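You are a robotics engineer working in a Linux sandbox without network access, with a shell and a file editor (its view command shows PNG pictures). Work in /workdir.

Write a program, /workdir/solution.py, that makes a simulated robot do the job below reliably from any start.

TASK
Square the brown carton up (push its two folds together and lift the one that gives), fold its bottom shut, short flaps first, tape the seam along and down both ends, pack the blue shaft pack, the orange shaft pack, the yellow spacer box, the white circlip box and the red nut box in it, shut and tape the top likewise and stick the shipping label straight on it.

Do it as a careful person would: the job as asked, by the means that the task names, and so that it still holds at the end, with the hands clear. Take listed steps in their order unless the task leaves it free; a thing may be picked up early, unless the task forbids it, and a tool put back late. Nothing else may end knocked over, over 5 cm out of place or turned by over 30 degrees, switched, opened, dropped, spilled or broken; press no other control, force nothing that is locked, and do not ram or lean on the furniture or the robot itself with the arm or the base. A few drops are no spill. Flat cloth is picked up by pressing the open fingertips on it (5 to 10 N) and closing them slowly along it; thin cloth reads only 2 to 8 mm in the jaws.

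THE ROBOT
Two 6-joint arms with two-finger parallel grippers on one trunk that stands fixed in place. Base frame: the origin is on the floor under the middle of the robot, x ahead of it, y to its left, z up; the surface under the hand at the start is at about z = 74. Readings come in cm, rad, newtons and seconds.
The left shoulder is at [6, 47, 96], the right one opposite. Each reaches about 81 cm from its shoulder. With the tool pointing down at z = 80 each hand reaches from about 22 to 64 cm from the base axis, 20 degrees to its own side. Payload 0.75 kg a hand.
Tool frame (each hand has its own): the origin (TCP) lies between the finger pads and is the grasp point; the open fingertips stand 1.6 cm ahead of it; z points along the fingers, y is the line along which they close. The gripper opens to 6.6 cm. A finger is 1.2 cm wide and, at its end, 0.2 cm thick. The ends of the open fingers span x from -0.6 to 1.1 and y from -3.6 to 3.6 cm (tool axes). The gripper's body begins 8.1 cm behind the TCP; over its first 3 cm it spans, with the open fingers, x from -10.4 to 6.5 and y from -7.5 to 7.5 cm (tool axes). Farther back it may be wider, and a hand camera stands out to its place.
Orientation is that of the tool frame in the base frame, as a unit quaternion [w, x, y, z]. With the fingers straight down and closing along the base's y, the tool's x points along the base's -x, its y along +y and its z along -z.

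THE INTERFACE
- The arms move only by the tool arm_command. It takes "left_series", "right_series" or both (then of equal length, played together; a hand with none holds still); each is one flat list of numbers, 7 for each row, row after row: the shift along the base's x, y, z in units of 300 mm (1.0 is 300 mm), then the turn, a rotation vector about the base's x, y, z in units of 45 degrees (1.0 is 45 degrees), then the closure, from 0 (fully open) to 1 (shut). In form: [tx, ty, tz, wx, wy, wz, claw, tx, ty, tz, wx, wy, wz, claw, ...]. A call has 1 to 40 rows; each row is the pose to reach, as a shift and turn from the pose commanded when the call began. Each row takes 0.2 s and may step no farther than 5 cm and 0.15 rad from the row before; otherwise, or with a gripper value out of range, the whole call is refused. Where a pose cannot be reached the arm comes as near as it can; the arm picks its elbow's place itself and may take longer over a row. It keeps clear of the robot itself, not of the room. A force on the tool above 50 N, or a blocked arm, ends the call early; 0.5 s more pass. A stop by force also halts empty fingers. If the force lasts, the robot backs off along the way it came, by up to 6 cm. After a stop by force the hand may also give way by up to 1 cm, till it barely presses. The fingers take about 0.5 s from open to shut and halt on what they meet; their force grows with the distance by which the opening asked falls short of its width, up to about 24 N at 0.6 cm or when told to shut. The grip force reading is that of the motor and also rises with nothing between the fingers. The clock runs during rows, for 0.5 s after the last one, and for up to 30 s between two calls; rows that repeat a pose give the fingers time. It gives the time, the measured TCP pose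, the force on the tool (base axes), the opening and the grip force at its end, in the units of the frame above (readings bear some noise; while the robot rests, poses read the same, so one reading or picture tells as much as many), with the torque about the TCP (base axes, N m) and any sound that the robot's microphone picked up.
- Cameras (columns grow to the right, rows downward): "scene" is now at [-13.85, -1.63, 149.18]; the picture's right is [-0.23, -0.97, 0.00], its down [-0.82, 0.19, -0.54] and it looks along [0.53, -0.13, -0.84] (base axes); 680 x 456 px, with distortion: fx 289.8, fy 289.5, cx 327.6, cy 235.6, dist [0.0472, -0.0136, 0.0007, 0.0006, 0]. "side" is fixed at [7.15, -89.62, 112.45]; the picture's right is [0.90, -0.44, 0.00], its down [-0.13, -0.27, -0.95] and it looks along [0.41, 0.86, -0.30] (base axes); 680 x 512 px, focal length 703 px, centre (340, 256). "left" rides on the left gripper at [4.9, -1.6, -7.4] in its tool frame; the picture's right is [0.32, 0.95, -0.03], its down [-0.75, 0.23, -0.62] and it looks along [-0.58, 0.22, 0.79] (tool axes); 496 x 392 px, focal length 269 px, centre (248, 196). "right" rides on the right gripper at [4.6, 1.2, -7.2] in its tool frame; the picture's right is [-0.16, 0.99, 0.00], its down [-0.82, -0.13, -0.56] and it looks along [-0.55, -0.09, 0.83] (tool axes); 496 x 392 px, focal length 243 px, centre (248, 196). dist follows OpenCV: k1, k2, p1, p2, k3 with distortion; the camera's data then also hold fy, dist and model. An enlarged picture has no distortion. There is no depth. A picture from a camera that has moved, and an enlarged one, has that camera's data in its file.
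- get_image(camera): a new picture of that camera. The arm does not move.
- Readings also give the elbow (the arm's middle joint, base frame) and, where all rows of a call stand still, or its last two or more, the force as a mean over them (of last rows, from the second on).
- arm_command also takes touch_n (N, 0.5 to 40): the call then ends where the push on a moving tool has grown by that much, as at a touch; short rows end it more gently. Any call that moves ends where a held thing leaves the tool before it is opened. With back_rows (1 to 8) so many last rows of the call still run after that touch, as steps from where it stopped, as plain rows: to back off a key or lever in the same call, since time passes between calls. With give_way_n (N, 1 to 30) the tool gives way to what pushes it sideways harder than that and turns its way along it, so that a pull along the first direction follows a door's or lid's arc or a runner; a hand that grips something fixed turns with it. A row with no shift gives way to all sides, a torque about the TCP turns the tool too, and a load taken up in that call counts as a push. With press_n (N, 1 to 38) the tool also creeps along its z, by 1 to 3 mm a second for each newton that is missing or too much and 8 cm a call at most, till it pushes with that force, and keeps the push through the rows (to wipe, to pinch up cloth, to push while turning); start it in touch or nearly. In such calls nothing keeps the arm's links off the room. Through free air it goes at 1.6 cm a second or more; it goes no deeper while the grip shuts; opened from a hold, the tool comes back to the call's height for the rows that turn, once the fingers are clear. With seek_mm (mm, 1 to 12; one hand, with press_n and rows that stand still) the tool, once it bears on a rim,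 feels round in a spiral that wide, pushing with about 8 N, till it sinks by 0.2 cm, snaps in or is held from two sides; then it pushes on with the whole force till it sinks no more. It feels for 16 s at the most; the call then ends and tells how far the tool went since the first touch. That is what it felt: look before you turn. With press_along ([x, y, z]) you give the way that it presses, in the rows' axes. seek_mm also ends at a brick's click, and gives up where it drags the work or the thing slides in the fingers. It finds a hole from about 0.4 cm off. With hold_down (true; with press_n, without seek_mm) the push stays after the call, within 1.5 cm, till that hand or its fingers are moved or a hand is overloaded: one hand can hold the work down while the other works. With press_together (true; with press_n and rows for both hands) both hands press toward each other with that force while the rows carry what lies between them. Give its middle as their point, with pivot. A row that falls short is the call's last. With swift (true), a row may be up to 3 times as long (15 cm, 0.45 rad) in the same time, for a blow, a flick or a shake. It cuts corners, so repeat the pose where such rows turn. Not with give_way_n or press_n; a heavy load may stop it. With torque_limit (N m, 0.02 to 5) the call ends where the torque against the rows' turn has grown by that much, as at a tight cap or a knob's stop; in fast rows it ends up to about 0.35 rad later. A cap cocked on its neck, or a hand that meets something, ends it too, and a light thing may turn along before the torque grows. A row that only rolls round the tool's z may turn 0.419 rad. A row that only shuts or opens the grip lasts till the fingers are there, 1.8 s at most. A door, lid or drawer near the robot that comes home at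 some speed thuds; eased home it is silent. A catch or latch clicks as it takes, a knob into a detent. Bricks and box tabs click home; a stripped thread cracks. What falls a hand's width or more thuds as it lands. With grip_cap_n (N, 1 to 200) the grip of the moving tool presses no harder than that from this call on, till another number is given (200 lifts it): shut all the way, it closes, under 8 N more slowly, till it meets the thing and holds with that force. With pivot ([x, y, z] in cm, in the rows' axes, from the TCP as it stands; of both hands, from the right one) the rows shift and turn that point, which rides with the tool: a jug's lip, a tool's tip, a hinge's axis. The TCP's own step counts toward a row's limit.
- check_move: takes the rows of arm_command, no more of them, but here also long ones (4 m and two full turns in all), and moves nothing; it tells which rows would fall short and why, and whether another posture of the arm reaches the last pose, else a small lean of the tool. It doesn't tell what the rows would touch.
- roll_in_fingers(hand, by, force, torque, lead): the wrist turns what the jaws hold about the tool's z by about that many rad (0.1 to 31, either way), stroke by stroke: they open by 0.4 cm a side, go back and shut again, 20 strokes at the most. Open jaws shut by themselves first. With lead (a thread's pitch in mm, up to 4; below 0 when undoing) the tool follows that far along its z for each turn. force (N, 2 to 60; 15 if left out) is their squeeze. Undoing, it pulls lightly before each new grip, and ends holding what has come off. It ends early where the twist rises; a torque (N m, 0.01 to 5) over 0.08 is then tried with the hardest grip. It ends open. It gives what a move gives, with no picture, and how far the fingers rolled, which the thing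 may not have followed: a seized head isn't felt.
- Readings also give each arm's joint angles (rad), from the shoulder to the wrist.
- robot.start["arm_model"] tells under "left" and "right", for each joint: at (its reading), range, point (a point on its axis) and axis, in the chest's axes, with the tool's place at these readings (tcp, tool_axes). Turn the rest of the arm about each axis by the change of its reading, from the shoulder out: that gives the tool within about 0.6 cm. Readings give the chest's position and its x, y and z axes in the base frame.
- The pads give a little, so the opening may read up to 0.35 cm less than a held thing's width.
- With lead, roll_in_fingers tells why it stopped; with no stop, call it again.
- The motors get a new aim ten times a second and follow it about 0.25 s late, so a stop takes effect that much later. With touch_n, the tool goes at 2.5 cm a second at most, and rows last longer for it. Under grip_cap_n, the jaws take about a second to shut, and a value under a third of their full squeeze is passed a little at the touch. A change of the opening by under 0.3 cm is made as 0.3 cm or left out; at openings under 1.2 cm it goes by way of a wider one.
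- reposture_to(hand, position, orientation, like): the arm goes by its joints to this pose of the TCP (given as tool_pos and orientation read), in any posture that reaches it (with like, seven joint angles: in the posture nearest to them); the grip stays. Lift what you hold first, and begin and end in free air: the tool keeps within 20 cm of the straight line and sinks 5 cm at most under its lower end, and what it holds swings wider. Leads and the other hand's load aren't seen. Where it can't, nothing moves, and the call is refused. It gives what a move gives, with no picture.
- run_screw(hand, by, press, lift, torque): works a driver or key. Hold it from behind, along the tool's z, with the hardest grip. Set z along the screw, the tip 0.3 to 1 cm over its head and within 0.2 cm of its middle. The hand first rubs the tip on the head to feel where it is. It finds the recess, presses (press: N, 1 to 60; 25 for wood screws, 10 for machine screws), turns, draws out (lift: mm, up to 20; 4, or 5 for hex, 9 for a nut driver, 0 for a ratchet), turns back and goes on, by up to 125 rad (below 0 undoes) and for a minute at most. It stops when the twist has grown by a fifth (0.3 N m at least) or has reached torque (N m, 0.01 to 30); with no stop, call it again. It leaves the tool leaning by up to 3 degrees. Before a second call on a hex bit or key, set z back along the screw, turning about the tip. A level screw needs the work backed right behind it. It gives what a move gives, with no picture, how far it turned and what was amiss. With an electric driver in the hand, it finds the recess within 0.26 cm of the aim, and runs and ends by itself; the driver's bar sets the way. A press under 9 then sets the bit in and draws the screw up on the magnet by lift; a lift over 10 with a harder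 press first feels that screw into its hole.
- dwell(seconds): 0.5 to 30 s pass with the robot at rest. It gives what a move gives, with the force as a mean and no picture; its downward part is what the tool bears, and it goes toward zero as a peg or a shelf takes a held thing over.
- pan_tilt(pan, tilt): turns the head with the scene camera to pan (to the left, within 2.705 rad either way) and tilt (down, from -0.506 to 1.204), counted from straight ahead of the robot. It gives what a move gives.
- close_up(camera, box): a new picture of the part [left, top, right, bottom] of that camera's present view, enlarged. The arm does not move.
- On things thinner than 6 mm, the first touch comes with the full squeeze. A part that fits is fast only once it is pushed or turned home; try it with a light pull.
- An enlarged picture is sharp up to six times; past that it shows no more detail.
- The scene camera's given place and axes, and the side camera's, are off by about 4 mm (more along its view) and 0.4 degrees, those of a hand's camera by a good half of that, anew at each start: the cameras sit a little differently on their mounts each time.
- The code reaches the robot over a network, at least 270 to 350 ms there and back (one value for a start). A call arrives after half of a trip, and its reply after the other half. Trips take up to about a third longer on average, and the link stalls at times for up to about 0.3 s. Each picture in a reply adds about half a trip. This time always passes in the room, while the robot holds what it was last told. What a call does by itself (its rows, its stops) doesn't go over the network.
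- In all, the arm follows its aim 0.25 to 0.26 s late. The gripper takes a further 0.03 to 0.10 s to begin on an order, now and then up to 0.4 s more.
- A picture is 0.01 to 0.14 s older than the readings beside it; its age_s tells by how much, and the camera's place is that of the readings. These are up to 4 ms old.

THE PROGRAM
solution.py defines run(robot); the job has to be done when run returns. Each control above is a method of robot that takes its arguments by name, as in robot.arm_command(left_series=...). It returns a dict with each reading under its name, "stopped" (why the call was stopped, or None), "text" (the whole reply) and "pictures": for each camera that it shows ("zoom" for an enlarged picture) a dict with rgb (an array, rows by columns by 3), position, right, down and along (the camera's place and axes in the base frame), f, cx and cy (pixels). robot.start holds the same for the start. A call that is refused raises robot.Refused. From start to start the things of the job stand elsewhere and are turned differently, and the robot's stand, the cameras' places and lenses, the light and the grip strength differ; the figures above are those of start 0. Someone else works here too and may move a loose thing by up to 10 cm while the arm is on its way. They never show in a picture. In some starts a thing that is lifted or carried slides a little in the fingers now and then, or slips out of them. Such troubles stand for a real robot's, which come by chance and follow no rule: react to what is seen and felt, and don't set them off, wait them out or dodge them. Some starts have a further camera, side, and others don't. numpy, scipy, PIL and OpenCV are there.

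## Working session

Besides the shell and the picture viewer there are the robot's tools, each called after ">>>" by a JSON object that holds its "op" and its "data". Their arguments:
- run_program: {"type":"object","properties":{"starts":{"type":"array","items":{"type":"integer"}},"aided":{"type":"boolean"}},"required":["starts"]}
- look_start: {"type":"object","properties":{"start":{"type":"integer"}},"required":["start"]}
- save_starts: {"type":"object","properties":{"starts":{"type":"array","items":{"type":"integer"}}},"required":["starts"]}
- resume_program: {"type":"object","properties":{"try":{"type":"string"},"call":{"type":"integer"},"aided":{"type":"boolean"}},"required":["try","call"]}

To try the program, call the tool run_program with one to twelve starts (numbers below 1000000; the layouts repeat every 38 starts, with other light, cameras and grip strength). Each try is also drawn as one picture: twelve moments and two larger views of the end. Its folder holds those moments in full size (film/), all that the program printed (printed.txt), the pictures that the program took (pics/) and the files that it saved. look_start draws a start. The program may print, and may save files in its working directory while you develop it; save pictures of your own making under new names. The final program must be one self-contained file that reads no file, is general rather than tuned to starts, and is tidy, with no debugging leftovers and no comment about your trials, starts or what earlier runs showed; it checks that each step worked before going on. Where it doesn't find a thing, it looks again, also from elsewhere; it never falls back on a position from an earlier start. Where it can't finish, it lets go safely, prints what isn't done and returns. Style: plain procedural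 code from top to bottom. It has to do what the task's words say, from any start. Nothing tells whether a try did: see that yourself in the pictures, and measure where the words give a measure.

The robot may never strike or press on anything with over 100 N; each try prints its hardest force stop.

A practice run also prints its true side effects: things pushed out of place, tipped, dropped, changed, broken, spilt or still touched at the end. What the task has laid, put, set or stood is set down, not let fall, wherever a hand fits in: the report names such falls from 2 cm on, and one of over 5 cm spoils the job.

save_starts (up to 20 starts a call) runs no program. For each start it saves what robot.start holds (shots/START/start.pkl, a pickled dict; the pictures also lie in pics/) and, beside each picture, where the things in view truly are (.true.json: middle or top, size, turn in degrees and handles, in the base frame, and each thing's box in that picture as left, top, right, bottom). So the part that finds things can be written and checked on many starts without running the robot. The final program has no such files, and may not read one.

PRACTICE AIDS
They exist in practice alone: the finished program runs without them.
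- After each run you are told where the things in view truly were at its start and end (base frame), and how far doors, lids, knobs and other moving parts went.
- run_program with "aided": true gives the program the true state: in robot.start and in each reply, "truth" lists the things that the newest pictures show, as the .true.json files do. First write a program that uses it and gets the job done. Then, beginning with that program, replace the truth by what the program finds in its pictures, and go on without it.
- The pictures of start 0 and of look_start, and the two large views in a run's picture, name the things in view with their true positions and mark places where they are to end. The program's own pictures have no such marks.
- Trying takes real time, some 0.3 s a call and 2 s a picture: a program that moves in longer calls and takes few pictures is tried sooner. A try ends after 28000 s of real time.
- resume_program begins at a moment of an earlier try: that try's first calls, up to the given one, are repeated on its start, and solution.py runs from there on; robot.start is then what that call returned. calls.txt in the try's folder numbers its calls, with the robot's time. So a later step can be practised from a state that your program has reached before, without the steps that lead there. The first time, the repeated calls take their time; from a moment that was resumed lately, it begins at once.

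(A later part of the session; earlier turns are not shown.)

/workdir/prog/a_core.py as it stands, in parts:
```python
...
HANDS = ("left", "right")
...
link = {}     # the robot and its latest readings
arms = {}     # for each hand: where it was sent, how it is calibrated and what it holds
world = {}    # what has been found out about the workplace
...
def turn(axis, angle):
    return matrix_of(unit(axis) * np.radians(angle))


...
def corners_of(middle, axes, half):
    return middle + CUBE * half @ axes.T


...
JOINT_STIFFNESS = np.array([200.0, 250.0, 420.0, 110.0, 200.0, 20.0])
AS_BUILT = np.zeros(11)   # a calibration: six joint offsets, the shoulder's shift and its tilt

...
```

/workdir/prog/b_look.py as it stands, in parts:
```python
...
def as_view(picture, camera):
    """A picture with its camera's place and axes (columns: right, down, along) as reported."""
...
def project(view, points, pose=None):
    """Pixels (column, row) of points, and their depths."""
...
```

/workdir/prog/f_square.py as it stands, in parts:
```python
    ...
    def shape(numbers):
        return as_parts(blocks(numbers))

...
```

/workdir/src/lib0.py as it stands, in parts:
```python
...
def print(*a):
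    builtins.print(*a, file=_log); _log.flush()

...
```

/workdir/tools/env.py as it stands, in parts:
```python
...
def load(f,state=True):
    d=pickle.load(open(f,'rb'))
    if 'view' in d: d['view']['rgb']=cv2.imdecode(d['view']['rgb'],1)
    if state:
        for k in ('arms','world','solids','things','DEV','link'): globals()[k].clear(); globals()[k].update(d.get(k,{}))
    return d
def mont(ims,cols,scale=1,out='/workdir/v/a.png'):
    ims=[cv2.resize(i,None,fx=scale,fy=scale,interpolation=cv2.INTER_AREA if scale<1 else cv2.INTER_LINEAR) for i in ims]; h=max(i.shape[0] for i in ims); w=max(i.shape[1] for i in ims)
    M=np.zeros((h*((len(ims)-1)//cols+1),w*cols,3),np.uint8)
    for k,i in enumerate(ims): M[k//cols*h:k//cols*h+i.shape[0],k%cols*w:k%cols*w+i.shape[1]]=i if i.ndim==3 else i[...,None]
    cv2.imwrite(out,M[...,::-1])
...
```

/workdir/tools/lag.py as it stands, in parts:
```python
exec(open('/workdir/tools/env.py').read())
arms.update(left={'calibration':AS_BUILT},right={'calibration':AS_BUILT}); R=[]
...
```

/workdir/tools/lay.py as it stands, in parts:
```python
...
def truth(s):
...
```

```bash
cd /workdir && cat tools/env.py tools/dry2.py tools/lay.py; ls runs/064_start21 runs/064_start21/film runs/064_start21/pics | head -70; cat runs/064_start21/log.txt | cut -c1-220
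```

```text
# exec this: program namespace for offline work
import os,sys,glob
os.makedirs('/tmp/dry',exist_ok=True); os.chdir('/tmp/dry')
for _p in sorted(glob.glob('/workdir/prog/[a-z]_*.py'))+['/workdir/prog/dev.py']: exec(compile(open(_p).read(),_p,'exec'))
os.chdir('/workdir'); STATE=''
def note(*a): print(*map(_f,a))
def dev_view(*a,**k): pass
def load(f,state=True):
    d=pickle.load(open(f,'rb'))
    if 'view' in d: d['view']['rgb']=cv2.imdecode(d['view']['rgb'],1)
    if state:
        for k in ('arms','world','solids','things','DEV','link'): globals()[k].clear(); globals()[k].update(d.get(k,{}))
    return d
def mont(ims,cols,scale=1,out='/workdir/v/a.png'):
    ims=[cv2.resize(i,None,fx=scale,fy=scale,interpolation=cv2.INTER_AREA if scale<1 else cv2.INTER_LINEAR) for i in ims]; h=max(i.shape[0] for i in ims); w=max(i.shape[1] for i in ims)
    M=np.zeros((h*((len(ims)-1)//cols+1),w*cols,3),np.uint8)
    for k,i in enumerate(ims): M[k//cols*h:k//cols*h+i.shape[0],k%cols*w:k%cols*w+i.shape[1]]=i if i.ndim==3 else i[...,None]
    cv2.imwrite(out,M[...,::-1])
def draw(view,parts,col=(0,255,0),im=None):
    im=view['rgb'].copy() if im is None else im
    cv2.drawContours(im,cv2.findContours(silhouette(view,parts),cv2.RETR_LIST,cv2.CHAIN_APPROX_NONE)[0],-1,col,1); return im
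# dry-run of solution.py with an ideal kinematic robot
import sys,pickle,json,glob,os,numpy as np,importlib.util
os.makedirs('/tmp/dry',exist_ok=True); os.chdir('/tmp/dry')
sp=importlib.util.spec_from_file_location('sol','/workdir/solution.py');m=importlib.util.module_from_spec(sp);sp.loader.exec_module(m)
s=int(sys.argv[1]); st=pickle.load(open(f'/workdir/shots/{s}/start.pkl','rb'))
st['truth']=[] if m.STATE else [t for f in glob.glob(f'/workdir/shots/{s}/pics/*.true.json') for t in json.load(open(f))['things']]
m.dev_view=lambda *a,**k:None; m.DRY=True
class Rb:
    start=st; Refused=KeyError; t=0
    def rd(s): return dict(m.link['readings'],text='',stopped=None,clock=Rb.t,pictures=dict(st['pictures'],zoom=st['pictures']['scene']))
    def arm_command(s,**kw):
        for h in m.HANDS:
            if h+'_series' in kw:
                r=np.array(kw[h+'_series']).reshape(-1,7); r=np.vstack([np.zeros(7),r]); R=m.matrix_of(r[:,3:6]*np.pi/4)
                assert len(r)<=41 and m.length(np.diff(r[:,:3],axis=0)).max()*30<=5 and m.angle_between(R[1:],R[:-1]).max()<=0.15,'step'
        Rb.t+=0.2*len(r)+0.7
        return s.rd()
    def __getattr__(s,n): return lambda **kw:s.rd()
def moved(h,row,stop,o):
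    m.link['readings'][h+'_joint angles']=list(np.insert(row[6:12],2,0))
    if len(sys.argv)>2: print(m.DEV['n'],h,m.pose_sent(h)[0],row[6:12])
m.dev_moved=moved
m.run(Rb()); print('dry ok',Rb.t)
import glob,json,numpy as np,cv2
def truth(s):
    T={}
    for f in glob.glob(f'/workdir/shots/{s}/pics/*.true.json'):
        for t in json.load(open(f))['things']: T[t['name']]=t
    if 'brown carton' not in T:
        for n,sg,d in (('front bottom',1,5.1),('front top',-1,5.1),('back bottom',1,5.1),('back top',-1,5.1)):
            t=T.get(f'brown carton {n} flap')
            if t:
                a=np.array(t['axis']); a=a*np.sign(-a[1]); w=np.array([-a[1],a[0],0]); c=np.array(t['pivot'])+sg*d*w-(16*a if 'back' in n else 0)
                T['brown carton']=dict(centre=list(c),yaw=np.degrees(np.arctan2(a[1],a[0]))); break
    return T
def rect(c,a,b,yaw):
    u=np.array([np.cos(np.radians(yaw)),np.sin(np.radians(yaw))]); w=np.array([-u[1],u[0]])
    return np.array([np.array(c[:2])+i*a/2*u+j*b/2*w for i,j in((1,1),(1,-1),(-1,-1),(-1,1))])
if __name__=='__main__':
    ims=[];k=2
    for s in range(38):
        T=truth(s); im=np.full((75*k,130*k,3),255,np.uint8)
        P=lambda p:np.int32(np.c_[(55-p[:,1])*k,(85-p[:,0])*k])
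        cv2.line(im,(0,67*k),(130*k,67*k),(0,0,0)); cv2.line(im,(55*k,0),(55*k,75*k),(220,220,220))
        for y in (47,-47): cv2.circle(im,((55-y)*k,79*k),58*k,(200,200,200))
        for n,t in T.items():
            col={'blue shaft pack':(255,0,0),'orange shaft pack':(0,140,255),'yellow spacer box':(0,220,220),'white circlip box':(150,150,150),'red nut box':(0,0,255),'label feeder':(0,0,0),'shipping label':(255,0,255),'red tape gun':(80,80,200)}.get(n)
            if col: cv2.fillPoly(im,[P(rect(t['centre'],*t['size'][:2],t['yaw']))],col)
        c=T['brown carton']; u=np.array([np.cos(np.radians(c['yaw'])),np.sin(np.radians(c['yaw']))])
        cv2.polylines(im,[P(rect(np.array(c['centre'][:2])+8*u,43,26,c['yaw']))],True,(30,90,140),1)
        cv2.putText(im,f"{s} {c['centre'][0]:.0f},{c['centre'][1]:.0f} {c['yaw']:.0f}",(2,12),0,0.42,(0,0,0)); cv2.rectangle(im,(0,0),(130*k-1,75*k-1),(0,0,0))
        ims.append(im)
    ims+=[ims[0]*0+255]*4
    cv2.imwrite('/workdir/v/lay.png',np.vstack([np.hstack(ims[i*6:i*6+6]) for i in range(7)]))
runs/064_start21:
calls.txt
film
film.png
joints.txt
log.txt
pics
printed.txt
solution.py
state_217.pkl
view_0194_spot_browncarton.pkl
view_0201_carton.pkl
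view_0204_carton.pkl
view_0208_carton.pkl
view_0210_carton.pkl
view_0212_carton.pkl
view_0214_carton.pkl
view_0217_carton.pkl

runs/064_start21/film:
00_406s.png
01_406s.png
02_428s.png
03_428s.png
04_428s.png
05_428s.png
06_452s.png
07_452s.png
08_452s.png
09_452s.png
10_465s.png
11_465s.png

runs/064_start21/pics:
231_zoom.json
231_zoom.png
232_zoom.json
232_zoom.png
239_zoom.json
239_zoom.png
243_zoom.json
243_zoom.png
247_zoom.json
247_zoom.png
249_zoom.json
249_zoom.png
252_zoom.json
252_zoom.png
254_zoom.json
254_zoom.png
257_zoom.json
257_zoom.png
194 spotted brown carton scene 0.99 0.99 [ 47.96 -13.95  73.98] -92.90 err [-0.04  0.01  0.  ] 0.10
194 roomiest left 2.33 (17 0)
194 roomiest right 2.43 (22)
198 down l p [49.15  8.3  73.6 ] dp [ 0.09  0.28 -0.21] dR [ 0.5  0.3 -0. ] F [-13.   11.2   1.9] w 0.0
198 down r p [ 46.94 -35.95  73.77] dp [ 0.09 -0.02 -0.05] dR [-0.1 -0.4 -0.3] F [-8.  -2.8  4.3] w 3.31
199 push l p [49.35  8.18 73.7 ] dp [ 0.29  0.16 -0.11] dR [ 0.5 -0.4 -0.2] F [8.  6.8 1.3] w 0.0
199 push r p [ 47.15 -35.95  73.75] dp [ 0.29 -0.03 -0.06] dR [-0.2 -0.4 -0.5] F [-10.1 -12.1   3.3] w 3.31
200 lift l p [49.27  8.09 73.7 ] dp [ 0.21  0.07 -0.11] dR [ 0.5 -0.4 -0.3] F [-1.4 11.8  1. ] w 0.0
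200 lift r p [ 46.76 -35.63  77.62] dp [-0.11  0.05 -0.05] dR [-0.1  0.2  0.1] F [ -2.3 -10.1  -6.3] w 3.31
201 carton fit [ 49.27   7.48 -92.91  12.28   0.61] 0.98 0.91
201  carton (48.70 -6.00 73.80) -93.00 1  {backwall:166.9 leftwall:13.1}
203 up l p [48.59  0.94 74.19] dp [-0.12 -0.09 -0.12] dR [ 0.2  0.  -0.2] F [-8.7 10.8  3.1] w 0.0
203 up r p [ 47.34 -26.95  89.58] dp [0.05 0.29 0.32] dR [ 0.3 -0.3  0.2] F [-10.3  -4.7   1.9] w 3.31
204 carton fit [ 49.13   0.06 -92.92  93.09  -1.2 ] 0.89 0.80
204  carton (48.10 -13.30 74.20) -93.00 2  {backwall:86.1 leftwall:93.9 rightwall:93.9}
208 carton fit [ 48.82   0.15 -92.64  92.99  -1.13] 0.95 0.93
208  carton (48.20 -13.40 73.60) -93.00 0  {backwall:87.8 rightwall:92.2}
209 over r p [ 47.86 -19.1   87.37] dp [-0.06  0.48  0.25] dR [ 0.5 -0.2 -0.4] F [-8.5 -3.5  3.3] w 3.31
210 carton fit [ 48.75   0.16 -92.73 122.42  -0.8 ] 0.91 0.87
210  carton (48.20 -13.40 73.60) -93.00 0  {backwall:58.0 rightwall:122.0}
211 over r p [ 48.07 -15.87  84.99] dp [0.   0.36 0.42] dR [ 0.4 -0.2  0. ] F [-8.5 -7.3  7.9] w 3.31
212 carton fit [ 48.93   0.61 -92.83 135.68  -0.71] 0.91 0.85
212  carton (48.30 -12.90 73.60) -93.00 0  {backwall:45.0 rightwall:135.0}
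213 over r p [ 49.44 -12.92  85.07] dp [1.25 0.71 3.81] dR [ 3.  -2.8 -1.5] F [-13.2 -13.4  27.7] w 3.34
214 carton fit [ 50.13   3.55 -92.73 135.58  -0.72] 0.91 0.85
214  carton (49.60 -10.00 73.60) -93.00 0  {backwall:45.0 rightwall:135.0}
217 carton fit [ 50.18   3.88 -92.6   90.71  -1.03] 0.87 0.87
217  carton (49.60 -9.70 73.60) -93.00 0  {}
217 CKPT end t 463.80 cpu 4.46
```

View /workdir/start0/pics/000_scene.png

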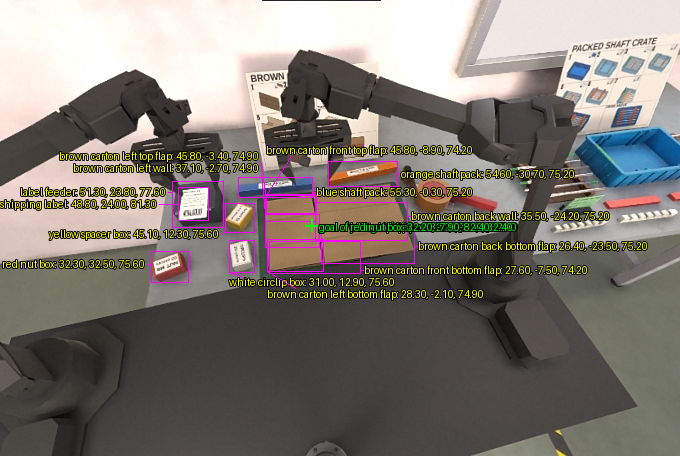

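```bash
cd /workdir && python3 tools/lay.py && python3 - <<'E'
import sys; sys.path.insert(0,'tools')
from lay import *
T=truth(0)
for k,t in T.items(): print(k,{a:b for a,b in t.items() if a not in('box','name')})
E
```

```text
brown carton {'centre': [36.7, -8.2, 74.2], 'size': [27.0, 10.1, 0.4], 'yaw': -94.0, 'tilt': 0, 'foot_top_z': [74.0, 74.4]}
blue shaft pack {'centre': [55.3, -0.3, 75.2], 'size': [24.6, 3.0, 2.8], 'yaw': -95.0, 'tilt': 0, 'foot_top_z': [73.8, 76.6]}
brown carton inside {'top': [32.2, -7.9, 82.4], 'size': [25.8, 14.8], 'yaw': -94.0}
orange shaft pack {'centre': [54.6, -30.7, 75.2], 'size': [24.6, 3.0, 2.8], 'yaw': -88.0, 'tilt': 0, 'foot_top_z': [73.8, 76.6]}
yellow spacer box {'centre': [45.1, 12.3, 75.6], 'size': [7.5, 5.1, 3.5], 'yaw': -37.0, 'tilt': 0, 'foot_top_z': [73.8, 77.3]}
white circlip box {'centre': [31.0, 12.9, 75.6], 'size': [7.5, 5.1, 3.5], 'yaw': -176.0, 'tilt': 0, 'foot_top_z': [73.8, 77.3]}
red nut box {'centre': [32.3, 32.5, 75.6], 'size': [7.5, 5.1, 3.5], 'yaw': 102.0, 'tilt': 0, 'foot_top_z': [73.8, 77.3]}
shipping label {'centre': [48.8, 24.0, 81.3], 'size': [7.6, 11.4, 0.0], 'yaw': -94.0, 'tilt': 0, 'foot_top_z': [81.3, 81.4]}
brown carton left bottom flap {'centre': [28.3, -2.1, 74.9], 'handles': [[24.9, -4.4, 75.0]], 'moves': 'turns', 'axis': [-0.07, -1.0, 0.03], 'pivot': [32.4, -2.4, 74.9], 'now': 0.0, 'shut_open': [90.0, 0.0]}
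brown carton front bottom flap {'centre': [27.6, -7.5, 74.2], 'handles': [[24.7, -2.9, 74.2]], 'moves': 'turns', 'axis': [0.07, 1.0, 0.0], 'pivot': [31.6, -7.8, 74.2], 'now': 0.0, 'shut_open': [90.0, 0.0]}
brown carton left wall {'centre': [37.1, -2.7, 74.9], 'moves': 'turns', 'axis': [-1.0, 0.07, 0.0], 'pivot': [36.5, -10.7, 75.0], 'now': 2.0, 'shut_open': [90.0, 0.0]}
label feeder {'centre': [51.3, 23.8, 77.6], 'size': [12.0, 11.8, 7.5], 'yaw': -94.0, 'tilt': 0, 'foot_top_z': [73.8, 81.3]}
brown carton back bottom flap {'centre': [26.4, -23.5, 75.2], 'handles': [[22.8, -27.6, 75.2]], 'moves': 'turns', 'axis': [-0.07, -1.0, 0.0], 'pivot': [30.4, -23.8, 75.2], 'now': 0.0, 'shut_open': [90.0, 0.0]}
brown carton back wall {'centre': [35.5, -24.2, 75.2], 'moves': 'turns', 'axis': [-1.0, 0.07, 0.0], 'pivot': [34.5, -37.6, 75.0], 'now': 178.0, 'shut_open': [90.0, 0.0]}
brown carton left top flap {'centre': [45.8, -3.4, 74.9], 'handles': [[49.0, -3.6, 74.9]], 'moves': 'turns', 'axis': [0.07, 1.0, -0.03], 'pivot': [41.7, -3.1, 74.9], 'now': 0.0, 'shut_open': [90.0, 0.0]}
brown carton front top flap {'centre': [45.8, -8.9, 74.2], 'handles': [[49.0, -9.1, 74.2]], 'moves': 'turns', 'axis': [-0.07, -1.0, 0.0], 'pivot': [41.7, -8.6, 74.2], 'now': 0.0, 'shut_open': [90.0, 0.0]}
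```

View /workdir/v/lay.png

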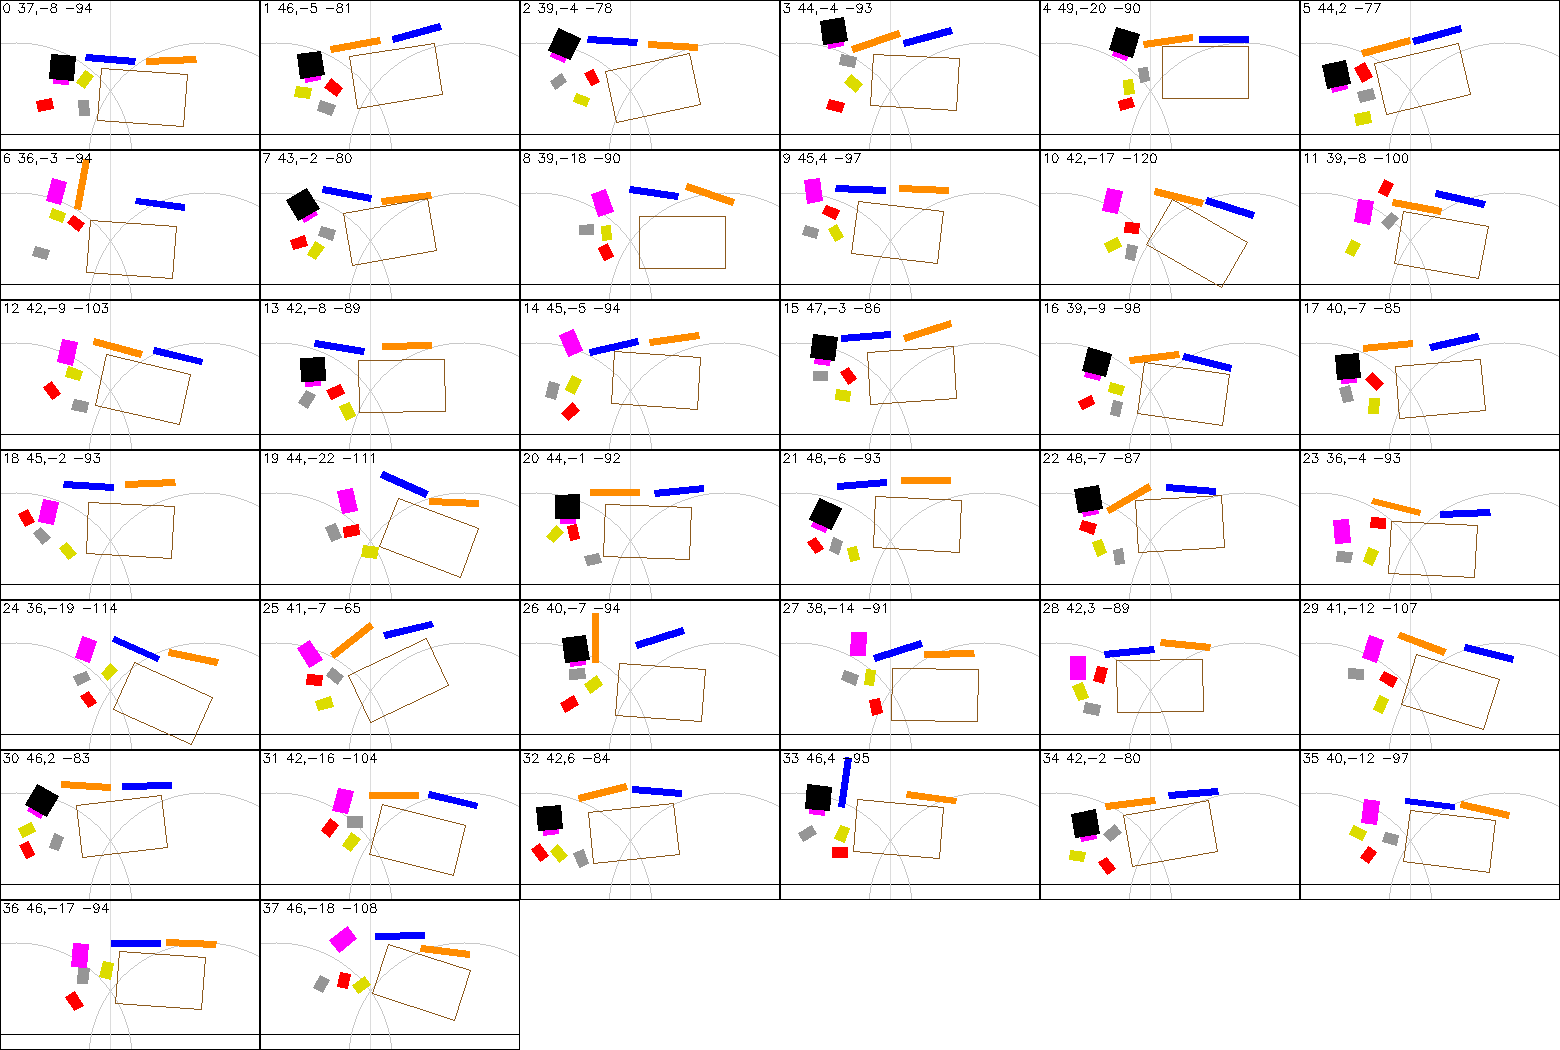

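```bash
cd /workdir && cat > /tmp/top.py <<'E'
exec(open('/workdir/tools/env.py').read())
sys.path.insert(0,'tools'); from lay import truth
ims=[]
for s in map(int,sys.argv[1:]):
    st=pickle.load(open(f'shots/{s}/start.pkl','rb')); link['readings']=st; world['camera']=np.zeros(6)
    for h in HANDS: arms[h]={'calibration':AS_BUILT}
    T=truth(s); z=[t['foot_top_z'][0] for n,t in T.items() if 'box' in n][0]
    k=3.4; g=np.stack(np.meshgrid(np.arange(90,10,-1/k),np.arange(65,-85,-1/k),indexing='ij'),-1); P=np.concatenate([g,np.full(g.shape[:2]+(1,),z)],-1)
    v=as_view(st['pictures']['scene'],'scene'); im=cv2.remap(v['rgb'],project(v,P)[0].astype(np.float32),None,cv2.INTER_LINEAR)
    for x in (20,30,40,50,60): cv2.line(im,(0,int((90-x)*k)),(12,int((90-x)*k)),(0,255,0))
    for (x,y,yaw) in ((39,-15,-60),(34,-5,-90)):
        c=corners_of(np.array([x,y,0]),turn(Z,yaw),np.array([13.9,8.4,0]))[[0,2,6,4]]; cv2.polylines(im,[np.int32(np.c_[(65-c[:,1])*k,(90-c[:,0])*k])],True,(0,255,0))
    cv2.putText(im,str(s),(5,20),0,0.7,(255,0,0),2); ims.append(im)
mont(ims,3)
E
python3 /tmp/top.py 19 24 37 10 25 4 22 33 8 36 31 5
```

```text
(no output)
```

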